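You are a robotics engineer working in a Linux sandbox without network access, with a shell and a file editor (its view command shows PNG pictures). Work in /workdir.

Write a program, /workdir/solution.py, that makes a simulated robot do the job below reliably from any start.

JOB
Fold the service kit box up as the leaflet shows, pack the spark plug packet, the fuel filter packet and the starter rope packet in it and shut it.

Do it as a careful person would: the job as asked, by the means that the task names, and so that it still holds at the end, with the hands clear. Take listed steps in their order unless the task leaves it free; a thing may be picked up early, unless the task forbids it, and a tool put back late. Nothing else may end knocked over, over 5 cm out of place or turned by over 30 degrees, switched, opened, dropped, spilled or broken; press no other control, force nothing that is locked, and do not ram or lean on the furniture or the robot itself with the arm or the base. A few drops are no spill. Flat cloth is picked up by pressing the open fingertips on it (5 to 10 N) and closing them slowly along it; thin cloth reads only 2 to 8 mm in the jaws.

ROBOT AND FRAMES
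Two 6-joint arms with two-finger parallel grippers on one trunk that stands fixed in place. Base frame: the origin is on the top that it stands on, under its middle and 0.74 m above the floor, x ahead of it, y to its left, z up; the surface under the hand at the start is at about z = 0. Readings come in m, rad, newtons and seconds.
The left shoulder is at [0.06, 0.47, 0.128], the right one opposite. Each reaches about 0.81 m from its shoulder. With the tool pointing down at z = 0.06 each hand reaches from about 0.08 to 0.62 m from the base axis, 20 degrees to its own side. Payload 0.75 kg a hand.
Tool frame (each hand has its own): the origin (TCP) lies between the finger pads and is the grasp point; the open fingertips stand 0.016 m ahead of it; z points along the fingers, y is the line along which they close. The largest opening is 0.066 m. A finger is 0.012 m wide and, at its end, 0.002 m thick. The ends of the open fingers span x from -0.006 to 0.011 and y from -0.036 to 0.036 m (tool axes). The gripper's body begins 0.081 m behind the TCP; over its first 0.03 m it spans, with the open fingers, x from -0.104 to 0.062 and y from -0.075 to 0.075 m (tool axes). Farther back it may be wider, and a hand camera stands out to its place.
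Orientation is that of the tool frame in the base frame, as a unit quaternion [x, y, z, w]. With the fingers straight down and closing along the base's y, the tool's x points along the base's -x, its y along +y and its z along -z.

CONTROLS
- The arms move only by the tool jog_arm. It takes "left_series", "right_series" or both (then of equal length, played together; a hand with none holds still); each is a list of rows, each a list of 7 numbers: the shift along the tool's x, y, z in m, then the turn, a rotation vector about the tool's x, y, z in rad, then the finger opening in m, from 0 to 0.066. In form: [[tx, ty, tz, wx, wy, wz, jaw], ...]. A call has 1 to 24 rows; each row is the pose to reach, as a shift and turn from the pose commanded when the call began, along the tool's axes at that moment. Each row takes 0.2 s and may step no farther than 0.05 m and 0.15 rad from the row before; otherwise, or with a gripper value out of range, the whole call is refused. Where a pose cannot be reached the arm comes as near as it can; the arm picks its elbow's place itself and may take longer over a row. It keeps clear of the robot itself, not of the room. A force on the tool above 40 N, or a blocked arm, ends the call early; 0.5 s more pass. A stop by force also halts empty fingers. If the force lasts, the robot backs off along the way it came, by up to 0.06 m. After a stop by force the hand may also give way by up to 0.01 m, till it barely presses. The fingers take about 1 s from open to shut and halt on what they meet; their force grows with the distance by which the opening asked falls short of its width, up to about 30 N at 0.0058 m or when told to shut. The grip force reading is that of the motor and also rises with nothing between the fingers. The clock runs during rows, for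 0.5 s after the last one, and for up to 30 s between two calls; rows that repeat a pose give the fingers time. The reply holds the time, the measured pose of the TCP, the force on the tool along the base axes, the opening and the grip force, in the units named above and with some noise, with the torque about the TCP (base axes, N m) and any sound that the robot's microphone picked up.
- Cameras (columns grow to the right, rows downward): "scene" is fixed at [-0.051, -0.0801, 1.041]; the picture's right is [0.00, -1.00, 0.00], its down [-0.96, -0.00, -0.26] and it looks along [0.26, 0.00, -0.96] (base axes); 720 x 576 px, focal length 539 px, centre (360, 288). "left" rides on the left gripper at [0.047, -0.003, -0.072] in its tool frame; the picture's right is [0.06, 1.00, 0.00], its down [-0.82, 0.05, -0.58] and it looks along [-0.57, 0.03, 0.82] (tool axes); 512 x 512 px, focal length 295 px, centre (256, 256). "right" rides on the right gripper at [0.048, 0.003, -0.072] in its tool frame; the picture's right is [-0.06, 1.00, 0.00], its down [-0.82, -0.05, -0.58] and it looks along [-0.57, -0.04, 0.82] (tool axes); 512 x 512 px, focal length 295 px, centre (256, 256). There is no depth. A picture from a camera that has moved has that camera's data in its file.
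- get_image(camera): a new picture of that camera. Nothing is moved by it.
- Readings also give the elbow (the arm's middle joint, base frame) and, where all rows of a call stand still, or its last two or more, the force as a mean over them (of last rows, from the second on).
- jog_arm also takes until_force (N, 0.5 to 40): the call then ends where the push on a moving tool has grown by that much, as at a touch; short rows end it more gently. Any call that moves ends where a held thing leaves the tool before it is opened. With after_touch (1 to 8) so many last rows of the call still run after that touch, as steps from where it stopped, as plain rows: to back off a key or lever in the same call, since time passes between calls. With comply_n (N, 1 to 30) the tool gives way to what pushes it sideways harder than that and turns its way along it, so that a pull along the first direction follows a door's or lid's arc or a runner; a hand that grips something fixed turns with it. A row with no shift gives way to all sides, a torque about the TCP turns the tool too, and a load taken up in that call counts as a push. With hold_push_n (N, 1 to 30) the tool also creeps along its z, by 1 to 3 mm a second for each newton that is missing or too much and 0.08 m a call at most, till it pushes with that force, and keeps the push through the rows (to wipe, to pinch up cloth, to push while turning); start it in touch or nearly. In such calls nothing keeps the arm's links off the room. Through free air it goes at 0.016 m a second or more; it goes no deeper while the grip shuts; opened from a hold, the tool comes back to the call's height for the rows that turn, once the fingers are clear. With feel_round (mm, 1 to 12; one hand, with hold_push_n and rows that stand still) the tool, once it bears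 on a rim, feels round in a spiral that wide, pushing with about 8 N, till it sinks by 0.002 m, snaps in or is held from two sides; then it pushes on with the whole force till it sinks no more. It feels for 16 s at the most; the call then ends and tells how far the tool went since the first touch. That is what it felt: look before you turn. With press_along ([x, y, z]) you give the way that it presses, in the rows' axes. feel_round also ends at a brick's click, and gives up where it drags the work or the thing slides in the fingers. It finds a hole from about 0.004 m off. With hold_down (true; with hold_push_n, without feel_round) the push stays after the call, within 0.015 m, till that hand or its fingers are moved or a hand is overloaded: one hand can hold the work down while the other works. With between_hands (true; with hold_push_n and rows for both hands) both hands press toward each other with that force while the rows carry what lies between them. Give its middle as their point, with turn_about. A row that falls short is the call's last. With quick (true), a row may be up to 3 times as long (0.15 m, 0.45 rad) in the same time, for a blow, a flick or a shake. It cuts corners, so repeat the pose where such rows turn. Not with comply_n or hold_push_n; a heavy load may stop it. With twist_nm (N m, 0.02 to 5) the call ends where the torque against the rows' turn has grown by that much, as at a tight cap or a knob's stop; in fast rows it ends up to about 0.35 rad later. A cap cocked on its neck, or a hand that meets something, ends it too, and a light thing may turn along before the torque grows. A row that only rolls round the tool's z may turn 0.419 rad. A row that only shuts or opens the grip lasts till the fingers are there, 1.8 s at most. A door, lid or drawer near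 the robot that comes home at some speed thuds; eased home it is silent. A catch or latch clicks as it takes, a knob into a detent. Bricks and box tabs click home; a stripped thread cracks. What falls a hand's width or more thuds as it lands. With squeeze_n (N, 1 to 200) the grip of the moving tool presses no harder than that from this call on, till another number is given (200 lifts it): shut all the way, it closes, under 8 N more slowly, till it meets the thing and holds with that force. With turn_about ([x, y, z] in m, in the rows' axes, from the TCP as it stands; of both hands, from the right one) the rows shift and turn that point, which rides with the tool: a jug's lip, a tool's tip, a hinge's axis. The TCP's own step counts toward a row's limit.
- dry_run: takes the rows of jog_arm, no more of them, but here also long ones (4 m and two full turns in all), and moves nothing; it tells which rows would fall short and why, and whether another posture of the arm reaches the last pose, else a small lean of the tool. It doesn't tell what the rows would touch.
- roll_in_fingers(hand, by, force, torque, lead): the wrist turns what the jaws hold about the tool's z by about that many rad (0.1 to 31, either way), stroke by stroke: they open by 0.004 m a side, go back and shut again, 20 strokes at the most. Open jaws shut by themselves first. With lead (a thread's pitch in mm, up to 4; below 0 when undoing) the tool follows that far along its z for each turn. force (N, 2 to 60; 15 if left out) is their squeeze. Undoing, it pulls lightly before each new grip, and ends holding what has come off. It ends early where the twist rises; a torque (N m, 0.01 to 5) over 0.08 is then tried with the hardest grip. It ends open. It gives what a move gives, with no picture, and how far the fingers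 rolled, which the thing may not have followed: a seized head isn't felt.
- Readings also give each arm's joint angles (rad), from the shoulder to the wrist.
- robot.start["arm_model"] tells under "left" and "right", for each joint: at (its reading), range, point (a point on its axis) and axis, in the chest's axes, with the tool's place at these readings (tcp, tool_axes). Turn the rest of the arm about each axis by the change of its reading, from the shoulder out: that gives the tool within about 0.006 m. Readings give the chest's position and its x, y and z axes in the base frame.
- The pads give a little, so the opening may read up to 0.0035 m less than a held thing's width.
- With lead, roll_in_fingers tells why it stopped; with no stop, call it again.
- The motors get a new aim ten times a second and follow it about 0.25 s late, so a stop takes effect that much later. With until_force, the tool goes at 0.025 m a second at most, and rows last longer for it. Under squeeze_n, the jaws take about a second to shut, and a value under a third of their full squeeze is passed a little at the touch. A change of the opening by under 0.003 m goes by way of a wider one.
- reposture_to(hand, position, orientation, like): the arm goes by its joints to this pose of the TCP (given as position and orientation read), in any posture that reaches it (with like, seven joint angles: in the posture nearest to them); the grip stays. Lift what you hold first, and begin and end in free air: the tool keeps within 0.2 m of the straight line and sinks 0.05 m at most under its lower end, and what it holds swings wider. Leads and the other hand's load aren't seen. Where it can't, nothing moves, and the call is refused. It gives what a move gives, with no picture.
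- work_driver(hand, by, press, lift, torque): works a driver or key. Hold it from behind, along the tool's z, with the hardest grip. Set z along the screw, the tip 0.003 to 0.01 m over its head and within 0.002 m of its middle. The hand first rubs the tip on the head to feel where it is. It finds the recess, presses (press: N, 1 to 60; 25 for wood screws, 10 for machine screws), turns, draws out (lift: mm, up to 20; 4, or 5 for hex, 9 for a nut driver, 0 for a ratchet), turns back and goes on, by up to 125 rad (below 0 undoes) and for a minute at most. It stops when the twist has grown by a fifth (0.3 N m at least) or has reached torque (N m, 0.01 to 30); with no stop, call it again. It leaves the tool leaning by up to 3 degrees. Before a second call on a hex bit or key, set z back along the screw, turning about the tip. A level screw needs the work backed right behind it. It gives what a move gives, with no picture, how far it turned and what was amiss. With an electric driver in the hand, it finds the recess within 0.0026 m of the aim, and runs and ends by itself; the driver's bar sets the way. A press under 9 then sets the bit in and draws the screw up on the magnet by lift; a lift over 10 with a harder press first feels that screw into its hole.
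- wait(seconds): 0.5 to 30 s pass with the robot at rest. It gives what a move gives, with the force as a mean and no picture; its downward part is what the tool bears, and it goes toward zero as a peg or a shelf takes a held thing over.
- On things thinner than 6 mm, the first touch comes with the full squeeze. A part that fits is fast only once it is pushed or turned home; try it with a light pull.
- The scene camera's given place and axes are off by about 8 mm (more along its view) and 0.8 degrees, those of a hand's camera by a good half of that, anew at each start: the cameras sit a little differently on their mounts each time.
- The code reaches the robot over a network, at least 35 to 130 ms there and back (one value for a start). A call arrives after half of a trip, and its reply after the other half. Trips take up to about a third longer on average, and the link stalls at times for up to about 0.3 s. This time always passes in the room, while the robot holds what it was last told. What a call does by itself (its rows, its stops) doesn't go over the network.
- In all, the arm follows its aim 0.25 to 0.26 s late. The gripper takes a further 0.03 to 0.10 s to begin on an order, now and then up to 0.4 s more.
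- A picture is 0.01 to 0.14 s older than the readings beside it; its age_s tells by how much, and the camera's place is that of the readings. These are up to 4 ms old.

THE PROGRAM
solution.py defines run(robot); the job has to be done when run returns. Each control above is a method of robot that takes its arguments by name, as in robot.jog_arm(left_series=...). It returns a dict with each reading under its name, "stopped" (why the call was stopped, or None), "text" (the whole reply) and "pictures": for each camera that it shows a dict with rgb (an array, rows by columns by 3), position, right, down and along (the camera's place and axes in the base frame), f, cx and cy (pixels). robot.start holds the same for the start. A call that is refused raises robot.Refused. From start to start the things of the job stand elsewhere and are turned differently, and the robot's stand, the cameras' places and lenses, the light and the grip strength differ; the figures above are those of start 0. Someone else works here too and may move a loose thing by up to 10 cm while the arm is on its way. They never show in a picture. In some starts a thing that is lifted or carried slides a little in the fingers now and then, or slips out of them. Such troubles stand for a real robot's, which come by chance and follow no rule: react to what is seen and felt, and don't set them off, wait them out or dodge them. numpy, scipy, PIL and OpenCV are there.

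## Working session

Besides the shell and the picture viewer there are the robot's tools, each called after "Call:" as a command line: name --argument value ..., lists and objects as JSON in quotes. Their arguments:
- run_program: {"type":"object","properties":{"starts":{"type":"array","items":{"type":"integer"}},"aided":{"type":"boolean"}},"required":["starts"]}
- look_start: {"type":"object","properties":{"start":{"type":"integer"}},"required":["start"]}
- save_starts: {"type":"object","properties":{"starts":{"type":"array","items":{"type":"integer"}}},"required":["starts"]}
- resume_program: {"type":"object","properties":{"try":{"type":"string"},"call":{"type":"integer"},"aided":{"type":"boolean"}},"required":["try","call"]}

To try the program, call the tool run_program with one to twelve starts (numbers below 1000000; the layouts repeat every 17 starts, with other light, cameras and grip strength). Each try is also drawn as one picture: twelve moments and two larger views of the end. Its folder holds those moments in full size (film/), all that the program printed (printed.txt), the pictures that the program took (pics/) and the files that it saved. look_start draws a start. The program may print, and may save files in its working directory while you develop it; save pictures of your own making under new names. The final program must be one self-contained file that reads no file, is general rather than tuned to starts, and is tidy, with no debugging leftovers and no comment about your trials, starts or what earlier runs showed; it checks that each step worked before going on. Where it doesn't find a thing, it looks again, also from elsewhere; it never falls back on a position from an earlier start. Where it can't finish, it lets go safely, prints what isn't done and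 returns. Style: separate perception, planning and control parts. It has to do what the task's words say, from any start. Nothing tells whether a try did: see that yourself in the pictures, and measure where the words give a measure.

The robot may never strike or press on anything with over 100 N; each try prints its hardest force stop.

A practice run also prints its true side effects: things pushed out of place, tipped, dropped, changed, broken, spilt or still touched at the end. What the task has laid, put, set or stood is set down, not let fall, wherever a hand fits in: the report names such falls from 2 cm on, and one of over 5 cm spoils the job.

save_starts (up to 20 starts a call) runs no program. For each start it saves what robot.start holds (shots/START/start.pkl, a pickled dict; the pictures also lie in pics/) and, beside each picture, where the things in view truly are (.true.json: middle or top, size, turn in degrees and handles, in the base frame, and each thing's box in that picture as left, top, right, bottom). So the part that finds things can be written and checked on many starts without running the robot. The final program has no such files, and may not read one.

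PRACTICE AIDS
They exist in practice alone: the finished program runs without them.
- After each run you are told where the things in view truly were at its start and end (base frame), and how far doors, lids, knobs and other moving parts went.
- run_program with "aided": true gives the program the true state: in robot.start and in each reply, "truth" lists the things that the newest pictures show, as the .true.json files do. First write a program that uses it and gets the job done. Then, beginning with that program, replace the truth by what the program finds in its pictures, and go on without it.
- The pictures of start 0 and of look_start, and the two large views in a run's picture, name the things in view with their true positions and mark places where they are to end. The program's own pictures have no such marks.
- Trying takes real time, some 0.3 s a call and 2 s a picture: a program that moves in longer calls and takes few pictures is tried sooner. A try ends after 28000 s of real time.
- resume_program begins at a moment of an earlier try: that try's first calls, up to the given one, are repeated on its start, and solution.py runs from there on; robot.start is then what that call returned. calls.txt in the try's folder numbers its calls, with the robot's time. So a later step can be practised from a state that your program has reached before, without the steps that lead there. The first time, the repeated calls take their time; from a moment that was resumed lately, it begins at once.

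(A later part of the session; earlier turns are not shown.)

```bash
cd /workdir && cat src/30_strokes.py
```

```text
# ======================================================================================
# Planning: strokes, the tool paths that fold the carton (all in the carton's frame)
# ======================================================================================

Stroke = namedtuple("Stroke", "legs cost")       # legs: {name: waypoints}, in the order of play
Hold = namedtuple("Hold", "pose cost margin")     # how the other hand presses the carton down meanwhile, with shut fingers
# holds: none if the carton need not be held; shapes: the fold angles on the way, last the angles at rest
Step = namedtuple("Step", "kind panel strokes holds shapes touched")

TILTS = ((0, 0), (18, 0.1), (-18, 0.1), (33, 0.25), (-33, 0.25))      # sideways tilt of the tool in degrees, and its cost
SKEWS = ((0, 0), (14, 0.3), (-14, 0.3), (28, 0.6), (-28, 0.6))        # the same for the turn of the jaws from square to a packet
FRONT = ("front wall", "wall top", "inner wall")
SIDES = {"left": -1, "right": 1}


def placed(T, waypoints):
    return [Waypoint(T @ point.pose, point.jaw, T[:3, :3] @ point.force) for point in waypoints]


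def leaning(inward, lean, roll, tilt):
    """Tool axes that close along inward, lean back from it and tilt to the side; roll says which finger is inside."""
    return tool_axes(rotation(inward * tilt) @ (inward * np.sin(lean) - EZ * np.cos(lean)), roll * inward)


def tip_drop(axes):
    """How far the lowest corner of a fingertip lies under the middle of its inner edge."""
    return 0.005 * abs(axes[2, 0]) + 0.002 * abs(axes[2, 1])


def front_angles(wall, rolled):
    """Fold angles from those, in degrees, of the front wall and of the two creases above it together."""
    return {"front wall": wall * DEG, **folded("inner wall", rolled * DEG)}


def at_rest(angles, folds):
    return {**angles, **{name: max(angles[name], rest_after(fold)) for name, fold in folds.items()}}


def folding_force(shape, crease, rest, point):
    """The least force at point that keeps a crease from springing back from its fold in shape to rest."""
    T = panel_pose(shape, crease)
    lever = np.cross(T[:3, :3] @ HINGE_AXES[crease], point - transform(T, PANELS[crease].hinge))
    ears = np.interp(shape[crease], [132 * DEG, 150 * DEG], [0, 0.2]) * crease.endswith("side")      # they bear on the floor
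    return lever * (crease_moment(crease, shape[crease], rest) + ears) / (lever @ lever)


def lift_stroke(name, hinge, length, end, push, roll):
    """Lift a panel off the table by friction: the outer fingertip is pushed against its edge and rises."""
    out, jaw = PANELS[name].outward, 0.062
    axes = leaning(-out, 5 * DEG, roll, 0)

    def at(radius, angle=0.0, height=0.0, push=0.0, down=0.0):
        spoke = out * np.cos(angle) + EZ * np.sin(angle)
        point = hinge * [1, 1, 0] + radius * spoke + (height + tip_drop(axes)) * EZ
        force = np.cross(HINGE_AXES[name], spoke) * crease_moment(name, angle, 0) / length - push * spoke - down * EZ
        return Waypoint(tool_at(point, axes, fingertip(-roll, jaw)), jaw, force)

    clear, touching, rises = length + 0.004, length - 0.001, np.r_[0.0008, 0.002, 0.0033, np.arange(0.005, end * length, 0.002)]
    return {"hover": [at(length + 0.012, height=0.035)._replace(jaw=JAW_OPEN)],
            "reach": [at(length + 0.008, height=0.006), at(clear), at(clear, down=4), at(clear, push=4, down=3),
                      at(touching, push=5, down=4), at(touching, push=8, down=3)],
            "work": [at(touching, push=push, down=3)] + [at(touching, rise / length, push=push) for rise in rises],
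            "leave": [at(length + 0.014, 0.8 * end), at(length + 0.014, 0.8 * end, 0.03)]}


def behind(angles, folds, name, edge, depth, lean):
    """Where a leaning fingertip is that bears on a panel's outer face, that deep below the point edge."""
    overhang = max(0.0, np.pi / 2 - lean - sum(folds.values()))
    point = edge - depth * (PANELS[name].outward * np.cos(overhang) + EZ * np.sin(overhang))
    point = transform(panel_pose({**angles, **folds}, name), point)
    return np.r_[point[:2], max(point[2], 0.003)]


def fold_stroke(angles, crease, panel, edge, schedule, lean, roll, tilt):
    """Fold a crease with the outer finger behind a lifted panel, a little below the point edge, through the folds in schedule."""
    out, axes, depth, narrow = PANELS[panel].outward, leaning(-PANELS[panel].outward, lean, roll, tilt), 0.011, 0.03

    def at(point, jaw, force=NO_FORCE):
        return Waypoint(tool_at(point + (tip_drop(axes) - 0.001) * EZ, axes, fingertip(-roll, jaw)), jaw, force)

    tips = [behind(angles, folds, panel, edge, depth, lean) for folds in schedule]
    sums = np.array([sum(folds.values()) for folds in schedule])
    first = behind(angles, {part: angles[part] for part in schedule[0]}, panel, edge, depth, lean)
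    clear = np.r_[first[:2], max(tips[-1][2] + 0.03, 0.075)]
    return {"hover": [at(first + 0.02 * out + 0.045 * EZ, JAW_OPEN)],
            "reach": [at(first + 0.016 * out + 0.004 * EZ, JAW_OPEN), at(first + 0.004 * out, JAW_OPEN)],
            "work": [at(tip, np.interp(total, [50 * DEG, 100 * DEG], [JAW_OPEN, narrow]), folding_force({**angles, **folds}, crease, angles[crease], tip))
                     for tip, total, folds in zip(tips, sums, schedule)],
            "back": [at(tips[k], narrow) for k in range(len(sums))[::-2] if 0.56 * sums[-1] < sums[k] <= sums[k:].min()],
            "leave": [at(clear, 0.04), at(clear + 0.01 * out + 0.02 * EZ, JAW_OPEN)]}


def ear_stroke(angles, name, roll, tilt):
    """Pinch an ear from above, turn it about its crease well past square, and let it spring back."""
    ear, side = PANELS[name], PANELS[name].parent
    up = PANELS[side].outward
    grasp = ear.hinge * [0, 1, 1] + up * (HALF_WIDTH + 0.028) + 0.046 * ear.outward

    def at(side_angle, ear_angle, jaw, back=0.0):
        T = panel_pose({**angles, side: side_angle, name: ear_angle}, name)
        axes = tool_axes(rotation(EZ * tilt) @ -up, roll * EZ)
        return Waypoint(T @ tool_at(grasp + back * up, axes), jaw)

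    start, stand, square, end = angles[name], angles[side], 90 * DEG, (172 if angles["inner wall"] > 60 * DEG else 165) * DEG
    return {"hover": [at(stand, start, JAW_OPEN, 0.05)],
            "reach": [at(stand, start, 0.04)],
            "work": [at(np.interp(k, [0, 4], [stand, square]), e, 0.0) for k, e in enumerate(np.linspace(start, end, 14))],
            "back": [at(square, e, 0.0) for e in np.linspace(end, 95 * DEG, 6)[1:]],
            "leave": [at(square, 90 * DEG, 0.025), at(square, 90 * DEG, 0.025, 0.05)]}


def raise_stroke(angles, wing, end, first_slant, roll):
    """Pinch a wing and swing the lid and the back wall up by it. The wing may pivot between the pads;
    the slant is that of the tool towards the flap."""
    grasp = np.array([PANELS[wing].outward[0] * (WING_HINGE + 0.027), 0.167, CARD / 2])

    def at(wall, slant, jaw, back=0.0):
        lid = panel_pose({**angles, "back wall": wall}, "lid")
        axes = tool_axes(-EZ * np.cos(slant) - EY * np.sin(slant), roll * EX)
        point = transform(crease_turn(wing, angles[wing]), grasp)
        return Waypoint(lid @ pose(point - back * axes[:, 2], axes), jaw)

    start, rest, last_slant = angles["back wall"], rest_after(end) + 6 * DEG, 43 * DEG
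    walls = np.linspace(start, end, 13)
    slants = np.minimum(first_slant + walls - start, last_slant)
    freed = np.interp(rest, walls, slants)
    return {"hover": [at(start, first_slant, JAW_OPEN, 0.06)],
            "reach": [at(start, first_slant, 0.03, 0.03), at(start, first_slant, 0.03)],
            "work": [at(wall, slant, 0.0) for wall, slant in zip(walls, slants)],
            "back": [at(wall, slant, 0.0) for wall, slant in zip(walls[::-1], slants[::-1]) if wall > rest] + [at(rest, freed, 0.0)],
            "leave": [at(rest, freed, 0.02), at(rest, freed, 0.02, 0.06)]}


def bend_stroke(angles, name, tip, end, down, lead, roll, tilt):
    """Pinch a raised panel from its free edge, with the fingertips at tip, and turn it about its crease till the folds are as in end.
    The table takes up the crease's moment if the hand bears down so hard. The tool comes in turned by lead, and its closing
    does that much of the fold."""
    axes = tool_axes(rotation(EZ * tilt) @ -PANELS[name].outward, roll * EZ)

    def at(folds, jaw, back=0.0, down=0.0):
        return Waypoint(panel_pose({**angles, **folds}, name) @ withdrawn(tool_at(tip, axes), back), jaw, -down * EZ)

    def between(a, b, t):
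        return {part: a[part] + t * (b[part] - a[part]) for part in end}

    start, freed = {**angles, name: angles[name] + lead}, {**angles, name: rest_after(end[name]) + 15 * DEG}
    return {"hover": [at(start, JAW_OPEN, 0.07)],
            "reach": [at(start, JAW_OPEN, 0.03), at(start, JAW_OPEN)],
            "work": [at(between(start, end, t), 0.0, down=down * min(4 * t, 1)) for t in np.linspace(0, 1, 12)],
            "back": [at(between(end, freed, t), 0.0, down=down * (1 - t)) for t in np.linspace(0, 1, 5)[1:]],
            "leave": [at(freed, 0.05), at(freed, 0.05, 0.07)]}


def roll_stroke(angles, x, roll, tilt):
    """Roll the inner wall over with the inner fingertip while the outer one backs the front wall, and pinch it home."""
    def at(wall, rolled, lean, forward=0, down=0, away=0.0):
        T = panel_pose({**angles, **front_angles(wall, rolled)}, "inner wall")
        point = transform(T, [x, np.interp(rolled, (110, 155), (-0.1476, -0.155)), -away])
        jaw = max(point[1] + HALF_DEPTH + CARD / 2, 0.04 * (rolled < 110), 0.008) / np.cos(lean * DEG)
        return Waypoint(tool_at(point, leaning(EY, lean * DEG, roll, tilt), fingertip(roll, jaw)), jaw - 0.002, np.array([0, forward, -down]))

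    def backing(wall, push=0, away=0.0):
        T = panel_pose({**angles, "front wall": wall * DEG}, "front wall")
        axes = leaning(EY, np.clip(93 - wall, 32, 45) * DEG, roll, tilt)
        return Waypoint(tool_at(transform(T, [x, -0.097, -away]), axes, fingertip(-roll, JAW_OPEN)), JAW_OPEN, push * T[:3, 2])

    wall, rolled, shares = angles["front wall"] / DEG, fold_of(angles, "inner wall") / DEG, np.linspace(0, 1, 7)
    if rolled < 80:
        near = at(wall, rolled, 32, away=0.008)
        rising = [at(wall + t * (87 - wall), rolled + t * (92 - rolled), 32, 2 * np.sin(np.pi * t) + 1.5 * t, 6 * t * t) for t in shares]
    else:      # pressed while it hangs over the ears, the inner wall would only bend them
        near, rising = backing(wall, away=0.01), [backing(wall + t * (87 - wall), 8 * t) for t in shares]
    tabs_down = at(89, 160, 0)
    # The tabs catch on the floor, and get past it only when the pinched wall is drawn upwards.
    # They would spring across their slots, were the wall not pushed down as the fingers ease off.
    return {"hover": [Waypoint(pose([0, -0.02, 0.035]) @ near.pose, JAW_OPEN)],
            "reach": [near],
            "work": rising + [at(*state) for state in ((88, 110, 22, 3, 8 * (rolled < 100)), (88, 125, 13, 4, 9), (88, 140, 6, 3, 8), (89, 155, 0, 2, 6))],
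            "tuck": [Waypoint(tabs_down.pose, 0.0, np.array([0, -0.4, 1]) * pull) for pull in (0, 3, 6, 9, 12, 12, 15, 15, 15)],
            "seat": [Waypoint(at(90, 180, 0).pose, jaw / 1000, -10 * EZ) for jaw in (0, 0, 3, 6, 6, 6, 6, 9, 9, 12)],
            "leave": [Waypoint(at(90, 180, 0).pose, 0.03), Waypoint(raised(tabs_down.pose, 0.065), 0.03)]}


def latch_stroke(x, roll, tilt):
    """Press on top of the rolled front wall till its tabs sink into the slots."""
    axes = leaning(EY, 0, roll, tilt)
    T = tool_at([x, -0.057, RIM + 0.001 + tip_drop(axes)], axes)
    return {"hover": [Waypoint(raised(T, 0.06), JAW_OPEN)],
            "reach": [Waypoint(raised(T, 0.02), 0.0), Waypoint(raised(T, 0.004), 0.0)],
            "work": [Waypoint(T, 0.0, -push * EZ) for push in (0, 6, 12, 17, 22, 26, 26, 26)],
            "leave": [Waypoint(T, 0.0), Waypoint(raised(T, 0.05), 0.04)]}


def shut_stroke(angles, x, roll, tilt):
    """Bring the lid over with the outer finger, tuck the flap in with the inner one, and press the lid down."""
    # The outer fingertip is set so near the ridge that the flap's edge passes freely by the inner one.
    # Squeezing the flap drives the back wall outwards till the wings bear on the ears, so the hand goes that way from the first.
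    ridge, back, rest = np.array([x, FLAP_HINGE, -0.002]), 0.026, angles["flap"] / DEG

    def waypoint(point, lean, jaw, force):
        axes = leaning(-EY, lean, roll, tilt)
        return Waypoint(tool_at(point + tip_drop(axes) * EZ, axes, fingertip(-roll, jaw)), jaw, force)

    def pushing(wall, lid, lean, away=0.0):
        folds = {"back wall": wall * DEG, "lid": lid * DEG}
        point, crease = behind(angles, folds, "lid", ridge, back, lean), "back wall" if wall < 90 else "lid"
        return waypoint(point + away * EY, lean, JAW_OPEN, 0.6 * folding_force({**angles, **folds}, crease, angles[crease], point))

    def straddling(wall, lid, flap, down, slack=-0.006):
        """One fingertip on the lid, and one on the flap, down mm from the ridge; the pads give a little, and slip a little."""
        shape = {**angles, "back wall": wall * DEG, "lid": lid * DEG, "flap": flap * DEG}
        outer = transform(panel_pose(shape, "lid"), ridge - back * EY)
        inner = transform(panel_pose(shape, "flap"), ridge * [1, 1, 0] + down / 1000 * EY)
        span, force = inner - outer, 0.6 * folding_force(shape, "lid", 0.0, outer) + 0.3 * (90 - wall) * EY
        return waypoint(outer, np.arctan2(span[2], -span[1]), min(np.linalg.norm(span) + slack, JAW_OPEN), force)

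    wall, lid, lean = angles["back wall"] / DEG, angles["lid"] / DEG, 20 * DEG
    down = waypoint(np.array([x, -0.025, RIM + 0.001]), 0.0, 0.045, NO_FORCE)
    if is_ajar(angles):
        near = straddling(wall, lid + 3, rest, 24, 0.016)
        work = [near]
        tuck = [straddling(wall, lid + t * (64 - lid), rest + t * (110 - rest), 26, -0.006 * t) for t in np.linspace(0, 1, 5)]
    else:
        near, lid = pushing(wall, lid, lean, 0.022), min(lid + 6, 45)
        work = [pushing(a, lid, lean) for a in np.linspace(wall, 91, 7)] + [pushing(91, a, lean) for a in np.linspace(lid, 50, 6)[1:]]
        tuck = [straddling(88 - 4 * min(2 * t, 1), 52 + 7 * t, rest + t * (110 - rest), 26, -0.006 * t) for t in np.linspace(0, 1, 5)]
    return {"hover": [Waypoint(withdrawn(near.pose, 0.09), JAW_OPEN)],
            "reach": [near._replace(force=NO_FORCE)],
            "work": work,
            "tuck": tuck,
            "enter": [straddling(86, 62, 110, 26), straddling(87.5, 67, 110, 25.5), straddling(88, 72, 110, 25), straddling(88, 77, 106, 21)],
            "home": [straddling(88, 80, 98, 14, -0.001), straddling(88, 84, 90, 7, 0.008), down._replace(force=-4 * EZ)],
            "leave": [down, Waypoint(raised(down.pose, 0.02), JAW_OPEN), Waypoint(raised(down.pose, 0.09), JAW_OPEN)]}


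def press_stroke(x, roll, tilt):
    """Press down a lid whose flap is tucked in."""
    axes = leaning(EY, 0, roll, tilt)
    T = tool_at([x, -0.025, RIM + 0.001 + tip_drop(axes)], axes)
    return {"hover": [Waypoint(raised(T, 0.08), JAW_OPEN)],
            "home": [Waypoint(raised(T, 0.04), 0.0), Waypoint(T, 0.0, -4 * EZ)],
            "leave": [Waypoint(T, 0.0), Waypoint(raised(T, 0.08), 0.04)]}


def pointing_down(bearing, lean, quarter_turns):
    return rotation(bearing * DEG * EZ) @ rotation((180 + lean) * DEG * EY) @ rotation(quarter_turns * np.pi / 2 * EZ)


def flat_holds(xs, ys):
    """Ways to press the fingertips on level card, at a grid of points given in mm."""
    holds = []
    for lean, spacing in ((0, 360), (22, 45), (38, 30), (52, 30)):
        for bearing, roll in itertools.product(range(0, 360, spacing), range(4)):
            axes = pointing_down(bearing, lean, roll)
            corner = TIP - np.sign(axes[2].round(2)) * [0.005, 0.002, 0]
            holds += [Hold(tool_at([x / 1000, y / 1000, CARD], axes, corner), lean / 400, 0.004) for x in xs for y in ys]
    return holds


def wall_holds():
    """Ways to press the fingertips on an end of the front wall, with their edge level across its top."""
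    holds = []
    for s, turn, lean, roll in itertools.product((-1, 1), (-20, 0, 20, 38), (35, 48, 60), (1, -1)):
        inward = rotation(-s * turn * DEG * EZ) @ (-s * EX)
        point = np.array([s * 0.086, -0.0575, RIM]) + 0.002 * rotation(np.cross(inward, EZ) * lean * DEG) @ inward
        holds.append(Hold(tool_at(point, leaning(inward, lean * DEG, roll, 0)), lean / 600 + abs(turn) / 300, 0.004))
    return holds


def _flap_site(name):
    """Hinge point, length, places along the edge to work at, and hold points for a panel that starts on the table."""
    hinge, s = PANELS[name].hinge, PANELS[name].outward[0]
    if name in FRONT:
        return PANELS["front wall"].hinge, 0.0992, (0, -0.022, 0.022), flat_holds((-45, 0, 45), (-10, 25))
    if name.endswith("wing"):
        return hinge + 0.015 * EY, 0.0395, (0,), flat_holds((0, -35 * s, -65 * s), (140, 190))
    return hinge, 0.0474, (0, -0.03, 0.03), flat_holds((-10 * s, -45 * s), (-35, 0, 35))


def lift_step(angles, name):
    hinge, length, places, holds = _flap_site(name)
    # pushed harder, the front would buckle at its upper crease, which would then take all of the roll
    end, push, fold = (45 * DEG, 7.5, 36 * DEG) if name in FRONT else (40 * DEG, 15, 40 * DEG)
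    strokes = [Stroke(lift_stroke(name, hinge + along * HINGE_AXES[name], length, end, push, roll), abs(along))
               for along in places for roll in (1, -1)]
    return Step("lift", name, strokes, holds, [angles, {**angles, name: end}, at_rest(angles, {name: fold})], family(name))


def fold_step(angles, name):
    (hinge, length, places, holds), out = _flap_site(name), PANELS[name].outward
    if name == "front wall":
        wall, rolled = angles["front wall"] / DEG, fold_of(angles, "inner wall") / DEG
        schedule = [front_angles(a, rolled + min(2 * (a - wall), 18)) for a in np.linspace(wall, 86, 13)]
    else:
        first, *others = (146, 132, 146, 156, 134, 150, 158, 164) if name.endswith("side") else (170,)
        schedule = [{name: a} for a in np.r_[np.linspace(angles[name], first * DEG, 13), np.array(others) * DEG]]
    edge, panel = hinge * [1, 1, 0] + length * out, "inner wall" if name in FRONT else name
    strokes = [Stroke(fold_stroke(angles, name, panel, edge + along * HINGE_AXES[name], schedule, lean * DEG, roll, tilt * DEG),
                      cost + abs(along) + (lean - 32) / 200)
               for along in places for lean in (32, 45) for roll in (1, -1) for tilt, cost in TILTS[:3]]
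    shapes = [{**angles, **folds} for folds in schedule[::3]] + [at_rest(angles, schedule[-1])]
    if name.endswith("side"):      # the floor sets the ears back
        shapes[-1].update({ear: -35 * DEG for ear in family(name) - {name}})
    return Step("fold", name, strokes, holds, shapes, family(name))


def ear_step(angles, name):
    s, side = PANELS[PANELS[name].parent].outward[0], PANELS[name].parent
    holds = flat_holds((-10 * s, -45 * s), (-30, 0, 30)) + flat_holds((-50, 0, 50), [88, 140, 190] + [-135, -88] * int(angles["front wall"] < 3 * DEG))
    strokes = [Stroke(ear_stroke(angles, name, roll, tilt * DEG), cost) for roll in (1, -1) for tilt, cost in TILTS]
    shapes = [{**angles, name: a} for a in np.r_[np.linspace(angles[name], 165 * DEG, 6), 84 * DEG]]
    return Step("pinch", name, strokes, holds, shapes, {name, side})


def raise_step(angles, name):
    end = 86 * DEG
    strokes = [Stroke(raise_stroke(angles, side + " wing", end, slant * DEG, roll), (43 - slant) / 300)
               for side in SIDES for slant in (43, 15, -10) for roll in (1, -1)]
    shapes = [{**angles, name: a} for a in np.r_[np.linspace(angles[name], end, 6), rest_after(end)]]
    return Step("pinch", name, strokes, flat_holds((-40, -15, 15, 40), (0, 15, 30)), shapes, family(name))


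def bend_step(angles, name):
    """Only a light crease of the flap keeps the lid shut. The inner wall is turned together with the wall top, about the lower
    of their creases; left to itself, the upper one might take all of the roll, and the tabs would not reach their slots."""
    if name == "flap":
        crease, y, end, down = name, FLAP_HINGE + 0.011, {name: 102 * DEG}, 0
    else:
        angles = {**angles, "wall top": fold_of(angles, name), "inner wall": 0.0}
        crease, y, end, down = "wall top", -0.1107, {"front wall": 33 * DEG, "wall top": 106 * DEG}, 9
    strokes = [Stroke(bend_stroke(angles, crease, [x, y, CARD / 2], end, down, lead * DEG, roll, tilt * DEG), cost + abs(x) + lead / 200)
               for x in (0, -0.02, 0.02) for lead in (0, 15, 28) for roll in (1, -1) for tilt, cost in TILTS]
    shapes = [{**angles, **{part: angles[part] + t * (end[part] - angles[part]) for part in end}} for t in np.linspace(0, 1, 6)]
    return Step("pinch", name, strokes, [], shapes + [at_rest(angles, end)], family(crease) | set(end))


def roll_step(angles, name):
    strokes = [Stroke(roll_stroke(angles, x, roll, tilt * DEG), cost + abs(x))
               for x in (0, -0.015, 0.015) for roll in (1, -1) for tilt, cost in TILTS]
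    shapes = [angles] + [{**angles, **front_angles(wall, rolled)} for wall, rolled in ((66, 72), (88, 92), (88, 140), (90, 180))]
    shapes.append({**angles, **front_angles(90, 180), **{part: 88 * DEG for part in PANELS if part.endswith(("side", "front ear"))}})
    return Step("roll", name, strokes, flat_holds((-50, -20, 20, 50), (10, 25)), shapes,
                set(FRONT) | {"left front ear", "right front ear"})


def latch_step(angles, name):
    strokes = [Stroke(latch_stroke(x, roll, tilt * DEG), cost + abs(x)) for x in (0, -0.04, 0.04) for roll in (1, -1) for tilt, cost in TILTS]
    return Step("latch", name, strokes, flat_holds((-50, -20, 20, 50), (10, 25, 140)), [angles, {**angles, **front_angles(90, 180)}],
                set(FRONT) | {"left front ear", "right front ear"})


def shut_step(angles, name):
    if lid_slope(angles) < 14 * DEG:
        strokes = [Stroke(press_stroke(x, roll, tilt * DEG), cost + abs(x)) for x in (0, -0.03, 0.03) for roll in (1, -1) for tilt, cost in TILTS]
        return Step("press_home", name, strokes, [], [angles, {**angles, **tucked(90 * DEG, 0)}], family("back wall"))
    strokes = [Stroke(shut_stroke(angles, x, roll, tilt * DEG), cost + abs(x))
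               for x in (0, -0.025, 0.025) for roll in (1, -1) for tilt, cost in TILTS]
    if is_ajar(angles):
        return Step("shut", name, strokes, [], [angles, {**angles, **tucked(90 * DEG, 0)}], family("back wall"))
    shapes = [angles, {**angles, "back wall": angles["back wall"] / 2 + 45 * DEG}]
    shapes += [{**angles, "back wall": 90 * DEG, "lid": max(a * DEG, angles["lid"])} for a in (0, 22, 45, 90)]
    shapes[-1:-1] = [{**shapes[-1], "lid": 62 * DEG}]
    shapes[-1]["flap"] = 88 * DEG
    return Step("shut", name, strokes, wall_holds(), shapes, family("back wall"))


Handle = namedtuple("Handle", "hover grip pinch cost")


def handles(angles):
    """Ways to slide the carton: both fingertips pressed on a small flat panel, or a pinch on a side wall."""
    found, lid_flat = [], angles["back wall"] + angles["lid"] < 3 * DEG
    for side, s in SIDES.items():
        spots = [((0.107, -0.087), 0), ((0.107, 0.086), 0)] if abs(angles[side + " side"]) < 3 * DEG else []
        spots += [((0.122, 0.177), 0.3)] if lid_flat and angles[side + " wing"] < 3 * DEG else []
        for ((x, y), cost), roll, (tilt, extra) in itertools.product(spots, (1, -1), TILTS):
            axes = leaning(EY, 0, roll, tilt * DEG)
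            T = tool_at([s * x, y, CARD + tip_drop(axes)], axes)
            found.append(Handle(Waypoint(raised(T, 0.04), JAW_OPEN), Waypoint(T, 0.044, -14 * EZ), False, cost + extra))
        for y, roll, (tilt, extra) in itertools.product((0, -0.025, 0.025) * int(angles[side + " side"] > 55 * DEG and not is_ajar(angles)), (1, -1), TILTS):
            wall = panel_pose(angles, side + " side")
            axes = tool_axes(rotation(EZ * tilt * DEG) @ (-s * EX), roll * EZ)
            hover, grip = (wall @ tool_at([s * (HALF_WIDTH + height), y, CARD / 2], axes) for height in (0.08, 0.025))
            found.append(Handle(Waypoint(hover, 0.045), Waypoint(grip, 0.03), True, extra + 4 * abs(y)))
    return found


def grasps(size):
    """Tool poses that take a packet, in its own frame, each with the width between the pads and a cost."""
    poses, widths, costs = [], [], []
    for closing, width, extra in ((EY, size[1], 0), (EX, size[0], 0.25))[:1 + (size[0] < 0.058)]:
        for roll, lean, (skew, cost) in itertools.product((1, -1), (0, 16, -16, 32, -32, 46, -46, 51, -51), SKEWS):
            if (width + 0.012 * abs(np.sin(skew * DEG))) / np.cos(skew * DEG) > JAW_OPEN - 0.005:
                continue
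            axes = rotation(skew * DEG * EZ) @ leaning(closing, 0, roll, lean * DEG)
            short = 0.008 * unit(axes[:, 2] * [1, 1, 0]) * (abs(lean) > 50)      # for the longest reach, by the near end
            poses.append(tool_at((0.004 + tip_drop(axes) - 0.007 * axes[2, 2]) * EZ - short, axes, TIP - 0.007 * EZ))
            widths.append(width)
            costs.append(extra + cost + abs(lean) / 150)
    return np.array(poses), np.array(widths), np.array(costs)


def slots(name):
    """Poses for a packet in the carton, and their costs: side by side, and clear of the front, where the flap swings in."""
    best = {"starter rope": -0.006, "fuel filter": 0.048, "spark plug": -0.056}[name]
    places = np.array([(x, 0.005, yaw) for x in (best, best - 0.006, best + 0.006, -0.056, -0.028, 0, 0.028, 0.056) for yaw in (np.pi / 2, -np.pi / 2)])
    return pose(CARD * EZ) @ table_pose(*places.T), np.minimum(10 * np.abs(places[:, 0] - best), 0.5)


def in_carton(packet):
    """Whether a packet, placed in the carton's frame, lies on the floor and out of the way of the wings and the flap."""
    x, y, _ = transform(table_pose(*packet.place), cuboid_corners(packet.size)).T
    return np.abs(x).max() < 0.084 and y.min() > -0.044 and y.max() < 0.058


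def next_moves(angles, tries, latched):
    """The steps, as maker and panel, of which any may come next; none once the carton is ready to be packed.
    tries counts the steps made so far, and latched tells that the front's tabs are home."""
    degrees = {name: fold_of(angles, name) / DEG for name in PANELS}
    front_ears, back_ears = ([side + end for side in SIDES] for end in (" front ear", " back ear"))

    def creasing(names, good, bearable):
        return [(lift_step if degrees[name] < 5 else fold_step, name) for name in names
                if degrees[name] < (good if tries[fold_step, name] < 3 else bearable)]

    def turning_in(names, good, bearable):
        return [(ear_step, name) for name in names if degrees[name] < (good if tries[ear_step, name] < 2 + 2 * latched else bearable)]

    wall, rolled = degrees["front wall"], degrees["inner wall"]
    if is_rolled(angles):
        if tries[latch_step, "inner wall"] < (1 if latched else 3):
            return [(latch_step, "inner wall")]
        if degrees["back wall"] < 25:
            return turning_in(back_ears, 83, 77) + creasing([side + " wing" for side in SIDES], 86, 80) or [(raise_step, "back wall")]
        return [(bend_step, "flap")] * bool(degrees["flap"] < (40 if tries[bend_step, "flap"] < 3 else 30))
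    sides = [side + " side" for side in SIDES if max(degrees[side + " front ear"], degrees[side + " back ear"]) < 40]
    if wall < 28 and rolled < 42:
        front = lift_step if 2 * wall + rolled < (12 if tries[lift_step, "front wall"] < 4 else 6) else fold_step, "front wall"
    else:
        front = bend_step if rolled < (42 if tries[bend_step, "inner wall"] < 3 else 30) else roll_step, "inner wall"
    return creasing(sides, 83, 74) or turning_in(front_ears + back_ears, 76 if wall < 5 else 60, 60) or [front]


def scans_after(step):
    """The panels to measure after a step, parents first, each with the range in which its fold may lie."""
    ranges = {step.panel: (-50 if step.panel.endswith("ear") else -3, 100 if step.panel in ("back wall", "lid") else 115)}
    if step.panel in FRONT:
        ranges = dict(zip(FRONT, ((-3, 70), (0, 29), (-3, 60)) if step.panel == "front wall" else ((20, 97), (0, 99), (-3, 125))))
    if step.panel == "flap":
        wall, lid = step.shapes[0]["back wall"] / DEG, step.shapes[0]["lid"] / DEG
        ranges = {"back wall": (wall - 20, wall + 20), "lid": (lid - 13, lid + 25), "flap": (-3, 90)}
    if step.panel == "lid":
        ranges = {"back wall": (20, 96), "lid": (-3, 100), "flap": (5, 110)}
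    if step.kind == "fold" and step.panel.endswith("side"):
        ranges.update({ear: (-60, 25) for ear in sorted(family(step.panel) - {step.panel})})
    return {name: np.array(limits) * DEG for name, limits in ranges.items()}
```

```bash
cd /workdir && cat src/50_servo.py
```

```text
# ======================================================================================
# Control: the arms
# ======================================================================================


class Trouble(Exception):
    """A step did not work."""


class NoWay(Trouble):
    """A move was not made, for want of room."""


class Overload(Trouble):
    """The robot has stopped at its force limit."""


class Moved(Trouble):
    """The carton is not where the step was planned for."""


class Stuck(Exception):
    """Trying again is of no use."""


MISHAPS = (Trouble, ArithmeticError, ValueError)      # the latter two when a fit or a plan degenerates


class Arm:
    """One arm's latest readings, its last command, and a learnt model of how it trails commands."""

    def __init__(self, hand):
        self.hand = hand
        self.command, self.jaw_command = None, JAW_OPEN
        self.exact = False              # whether the command is known, not guessed
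        self.heading = np.zeros(6)
        self.aim = None                 # the last waypoint that was asked for
        # per joint: lag by friction (rad) and sag per unit of gravity torque (rad per N m)
        self.trail = np.array([[2.4, 0], [17.5, -3.6], [7, -1.9], [2, -20], [3, -16], [4, 0]]) / 1000
        self.trail_spread = np.array([np.diag([a, b]) ** 2.0 for a, b in
                                      np.array([[1, 0], [3, 0.5], [2, 0.5], [1, 8], [1, 6], [1.5, 0]]) / 1000])

    def read(self, reply):
        self.read_pose = pose(reply[self.hand + "_position"],
                              Rotation.from_quat(reply[self.hand + "_orientation"]).as_matrix())
        self.read_joints = np.delete(reply[self.hand + "_joint angles"], 2)
        self.jaw = reply[self.hand + "_grip_width"]
        self.force = np.array(reply[self.hand + "_contact_force"])

    def lead(self, joints, heading):
        """How far the command must lie beyond joints for the arm to get there."""
        return self.trail[:, 0] * heading + self.trail[:, 1] * gravity_torque(self.hand, joints)

    def learn(self, moving):
        """Refine the trailing model, or else the guess at the command, from where the joints that were moving have come to rest."""
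        lag = solve_joints(self.hand, self.command) - self.read_joints
        if not self.exact:
            self.command = forward(self.hand, self.read_joints + np.where(moving, self.lead(self.read_joints, self.heading), lag))
            return
        for j, terms in enumerate(np.column_stack([self.heading, gravity_torque(self.hand, self.read_joints)])):
            if moving[j]:
                gain = self.trail_spread[j] @ terms / (terms @ self.trail_spread[j] @ terms + 0.002 ** 2)
                self.trail[j] += gain * np.clip(lag[j] - terms @ self.trail[j], -0.006, 0.006)
                self.trail_spread[j] -= np.outer(gain, terms @ self.trail_spread[j])


class Servo:
    """Moves the true tool poses along given paths, allowing for joint offsets, friction and sag."""

    ROWS = 24
    SAFE_READING = 34       # N; the robot stops at 40

    def __init__(self, robot, estimator):
        self.robot, self.estimator = robot, estimator
        self.arms = {hand: Arm(hand) for hand in HANDS}
        self.balances = {camera: WhiteBalance() for camera in ("scene",) + HANDS}
        self.clicks = 0
        self.overloads = 0          # each makes the arms press less, till a step has worked
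        self.carrying = False       # otherwise it is no harm when card slides out of the fingers
        self._read(robot.start)
        for hand in HANDS:
            self.guess_command(hand)

    def _read(self, reply):
        self.reply = reply
        self.clicks += str(reply.get("heard")).count("click")
        for arm in self.arms.values():
            arm.read(reply)

    def guess_command(self, hand):
        """The command of an arm that was told to stay where it was, and has since sagged until friction held it."""
        arm = self.arms[hand]
        sag = arm.lead(arm.read_joints, 0)
        lead = np.sign(sag) * np.maximum(np.abs(sag) - arm.trail[:, 0], 0)
        arm.command, arm.exact = forward(hand, arm.read_joints + lead), False

    def joints(self, hand):
        return solve_joints(hand, self.tool(hand))

    def tool(self, hand):
        arm = self.arms[hand]
        return self.estimator.corrected(hand, arm.read_joints, arm.read_pose)

    def view(self, camera, picture=None):
        picture = self.balances[camera].corrected(picture or self.robot.get_image(camera=camera)["pictures"][camera])
        if camera == "scene":
            return View(camera, picture)
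        arm = self.arms[camera]
        return View(camera, picture, arm.read_joints, arm.read_pose)

    def wait(self, seconds):
        self._read(self.robot.wait(seconds=seconds))

    def synchronise(self, hand):
        """Rows count from the commanded pose, which a stop leaves unknown; naming a pose outright, in free air, mends that."""
        arm = self.arms[hand]
        if arm.exact:
            return
        self.guess_command(hand)
        T = raised(arm.command, 0.004)
        try:
            self._read(self.robot.reposture_to(hand=hand, position=T[:3, 3].tolist(), like=np.insert(arm.read_joints, 2, 0).tolist(),
                                               orientation=Rotation.from_matrix(T[:3, :3]).as_quat().tolist()))
            arm.command, arm.exact = T, True
        except self.robot.Refused:
            pass

    def _targets(self, hand, path, onward):
        """Commanded poses, jaw openings and joint headings that make the arm pass through path."""
        arm, offsets, rows = self.arms[hand], self.estimator.offsets(hand), []
        before = anchor = solve_joints(hand, arm.aim.pose) - offsets if onward else arm.read_joints
        heading = arm.heading
        for joints, jaw, force in path:
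            yielding, joints = joint_yield(hand, joints, force), joints - offsets
            change = joints - anchor
            moving = np.abs(change) > 0.0012
            heading, anchor = np.where(moving, np.sign(change), heading), np.where(moving, joints, anchor)
            if np.abs(joints - before).max() < 1e-5:
                heading = np.where(np.abs(yielding) > 0.002, np.sign(yielding), heading)
            if force.any():
                shares = np.linspace(1, 0.3, 15)
                readings = np.linalg.norm(np.outer(shares, force) + friction_force(hand, joints, heading), axis=1)
                yielding = yielding * shares[np.argmin(np.maximum(readings, self.SAFE_READING - 3 * min(self.overloads, 3)))]
            rows.append((forward(hand, joints + arm.lead(joints, heading) + yielding), jaw, heading, np.abs(change) > 0.004))
            before = joints
        return rows

    def _play(self, targets, options):
        """Send the targets, cut into rows of allowed length, in as few calls as may be."""
        commands, rows = {hand: self.arms[hand].command for hand in targets}, []
        for k in range(max(map(len, targets.values()))):
            due = {hand: path[min(k, len(path) - 1)] for hand, path in targets.items()}
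            steps = np.array([pose_step(commands[hand], due[hand][0]) for hand in due])
            parts = int((np.linalg.norm(steps.reshape(-1, 2, 3), axis=2) / [0.048, 0.145]).max()) + 1
            rows += [{hand: (blend(commands[hand], target[0], (i + 1) / parts), *target[1:3]) for hand, target in due.items()}
                     for i in range(parts)]
            commands = {hand: target[0] for hand, target in due.items()}
        while rows:
            batch, rows = rows[:self.ROWS], rows[self.ROWS:]
            try:
                self._read(self.robot.jog_arm(**options, **{
                    hand + "_series": [[*pose_step(self.arms[hand].command, row[hand][0]).tolist(), float(np.clip(row[hand][1], 0, JAW_OPEN))]
                                       for row in batch] for hand in targets}))
            except self.robot.Refused as refusal:
                raise Trouble("a move was refused (%s)" % refusal)
            for hand, row in batch[-1].items():
                self.arms[hand].command, self.arms[hand].jaw_command, self.arms[hand].heading = row
            stop = self.reply["stopped"]
            if stop:
                for hand in HANDS:
                    self.guess_command(hand)
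                if "left the tool" not in stop or self.carrying:
                    self.overloads += "force" in stop
                    raise (Overload if "force" in stop else Trouble)("the arm %s" % re.split(r" \(the|;", stop)[0])
                rows = batch[min(int(re.search(r"row (\d+)", stop).group(1)), len(batch)) - 1:] + rows
            elif any("out of reach" in key for key in self.reply):
                for hand in targets:
                    self.guess_command(hand)
                raise NoWay("an arm could not follow its path")

    def shift_aim(self, hand, shift):
        """Go on as if the last waypoint had lain that much farther."""
        arm = self.arms[hand]
        arm.aim = arm.aim._replace(pose=pose(shift) @ arm.aim.pose)

    def follow(self, paths, free=False, onward=False, **options):
        """Play {hand: [(true joint angles, jaw, force to exert), ...]}, one entry a row; free says that nothing is touched."""
        targets = {hand: self._targets(hand, path, onward) for hand, path in paths.items()}
        for hand, path in paths.items():
            self.arms[hand].aim = Waypoint(forward(hand, path[-1][0]), *path[-1][1:])
        self._play(targets, options)
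        if free:
            for hand, rows in targets.items():
                self.arms[hand].learn(rows[-1][3])

    def straight(self, hand, waypoints, step=0.02, turn=0.1, start=None):
        """Rows along straight tool moves through waypoints."""
        last, path = start or Waypoint(self.tool(hand), self.arms[hand].jaw_command), []
        for point in waypoints:
            point = Waypoint(*point)
            point = point._replace(jaw=last.jaw if point.jaw is None else point.jaw)
            move = pose_step(last.pose, point.pose)
            n = max(1, int(np.ceil(max(np.linalg.norm(move[:3]) / step, np.linalg.norm(move[3:]) / turn,
                                       abs(point.jaw - last.jaw) / 0.012, np.linalg.norm(point.force - last.force) / 6))))
            path += [(solve_joints(hand, blend(last.pose, point.pose, t)), last.jaw + t * (point.jaw - last.jaw),
                      last.force + t * (point.force - last.force)) for t in np.arange(1, n + 1) / n]
            last = point
        return path

    def move(self, hand, waypoints, step=0.02, turn=0.1, free=False, onward=False, braced=False, **options):
        """onward goes on from the last waypoint, not from where the tool is; braced has the other hand, which is
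        pressing down, push against this one's sideways forces."""
        paths = {hand: self.straight(hand, waypoints, step, turn, self.arms[hand].aim if onward else None)}
        if braced:
            T, jaw, _ = self.arms[OTHER[hand]].aim
            paths[OTHER[hand]] = [(solve_joints(OTHER[hand], T), jaw, bracing(force)) for _, _, force in paths[hand]]
        self.follow(paths, free, onward, **options)

    def grip(self, hand, jaw, **options):
        arm = self.arms[hand]
        self._play({hand: [(arm.command, jaw, arm.heading)] * 2}, options)
```

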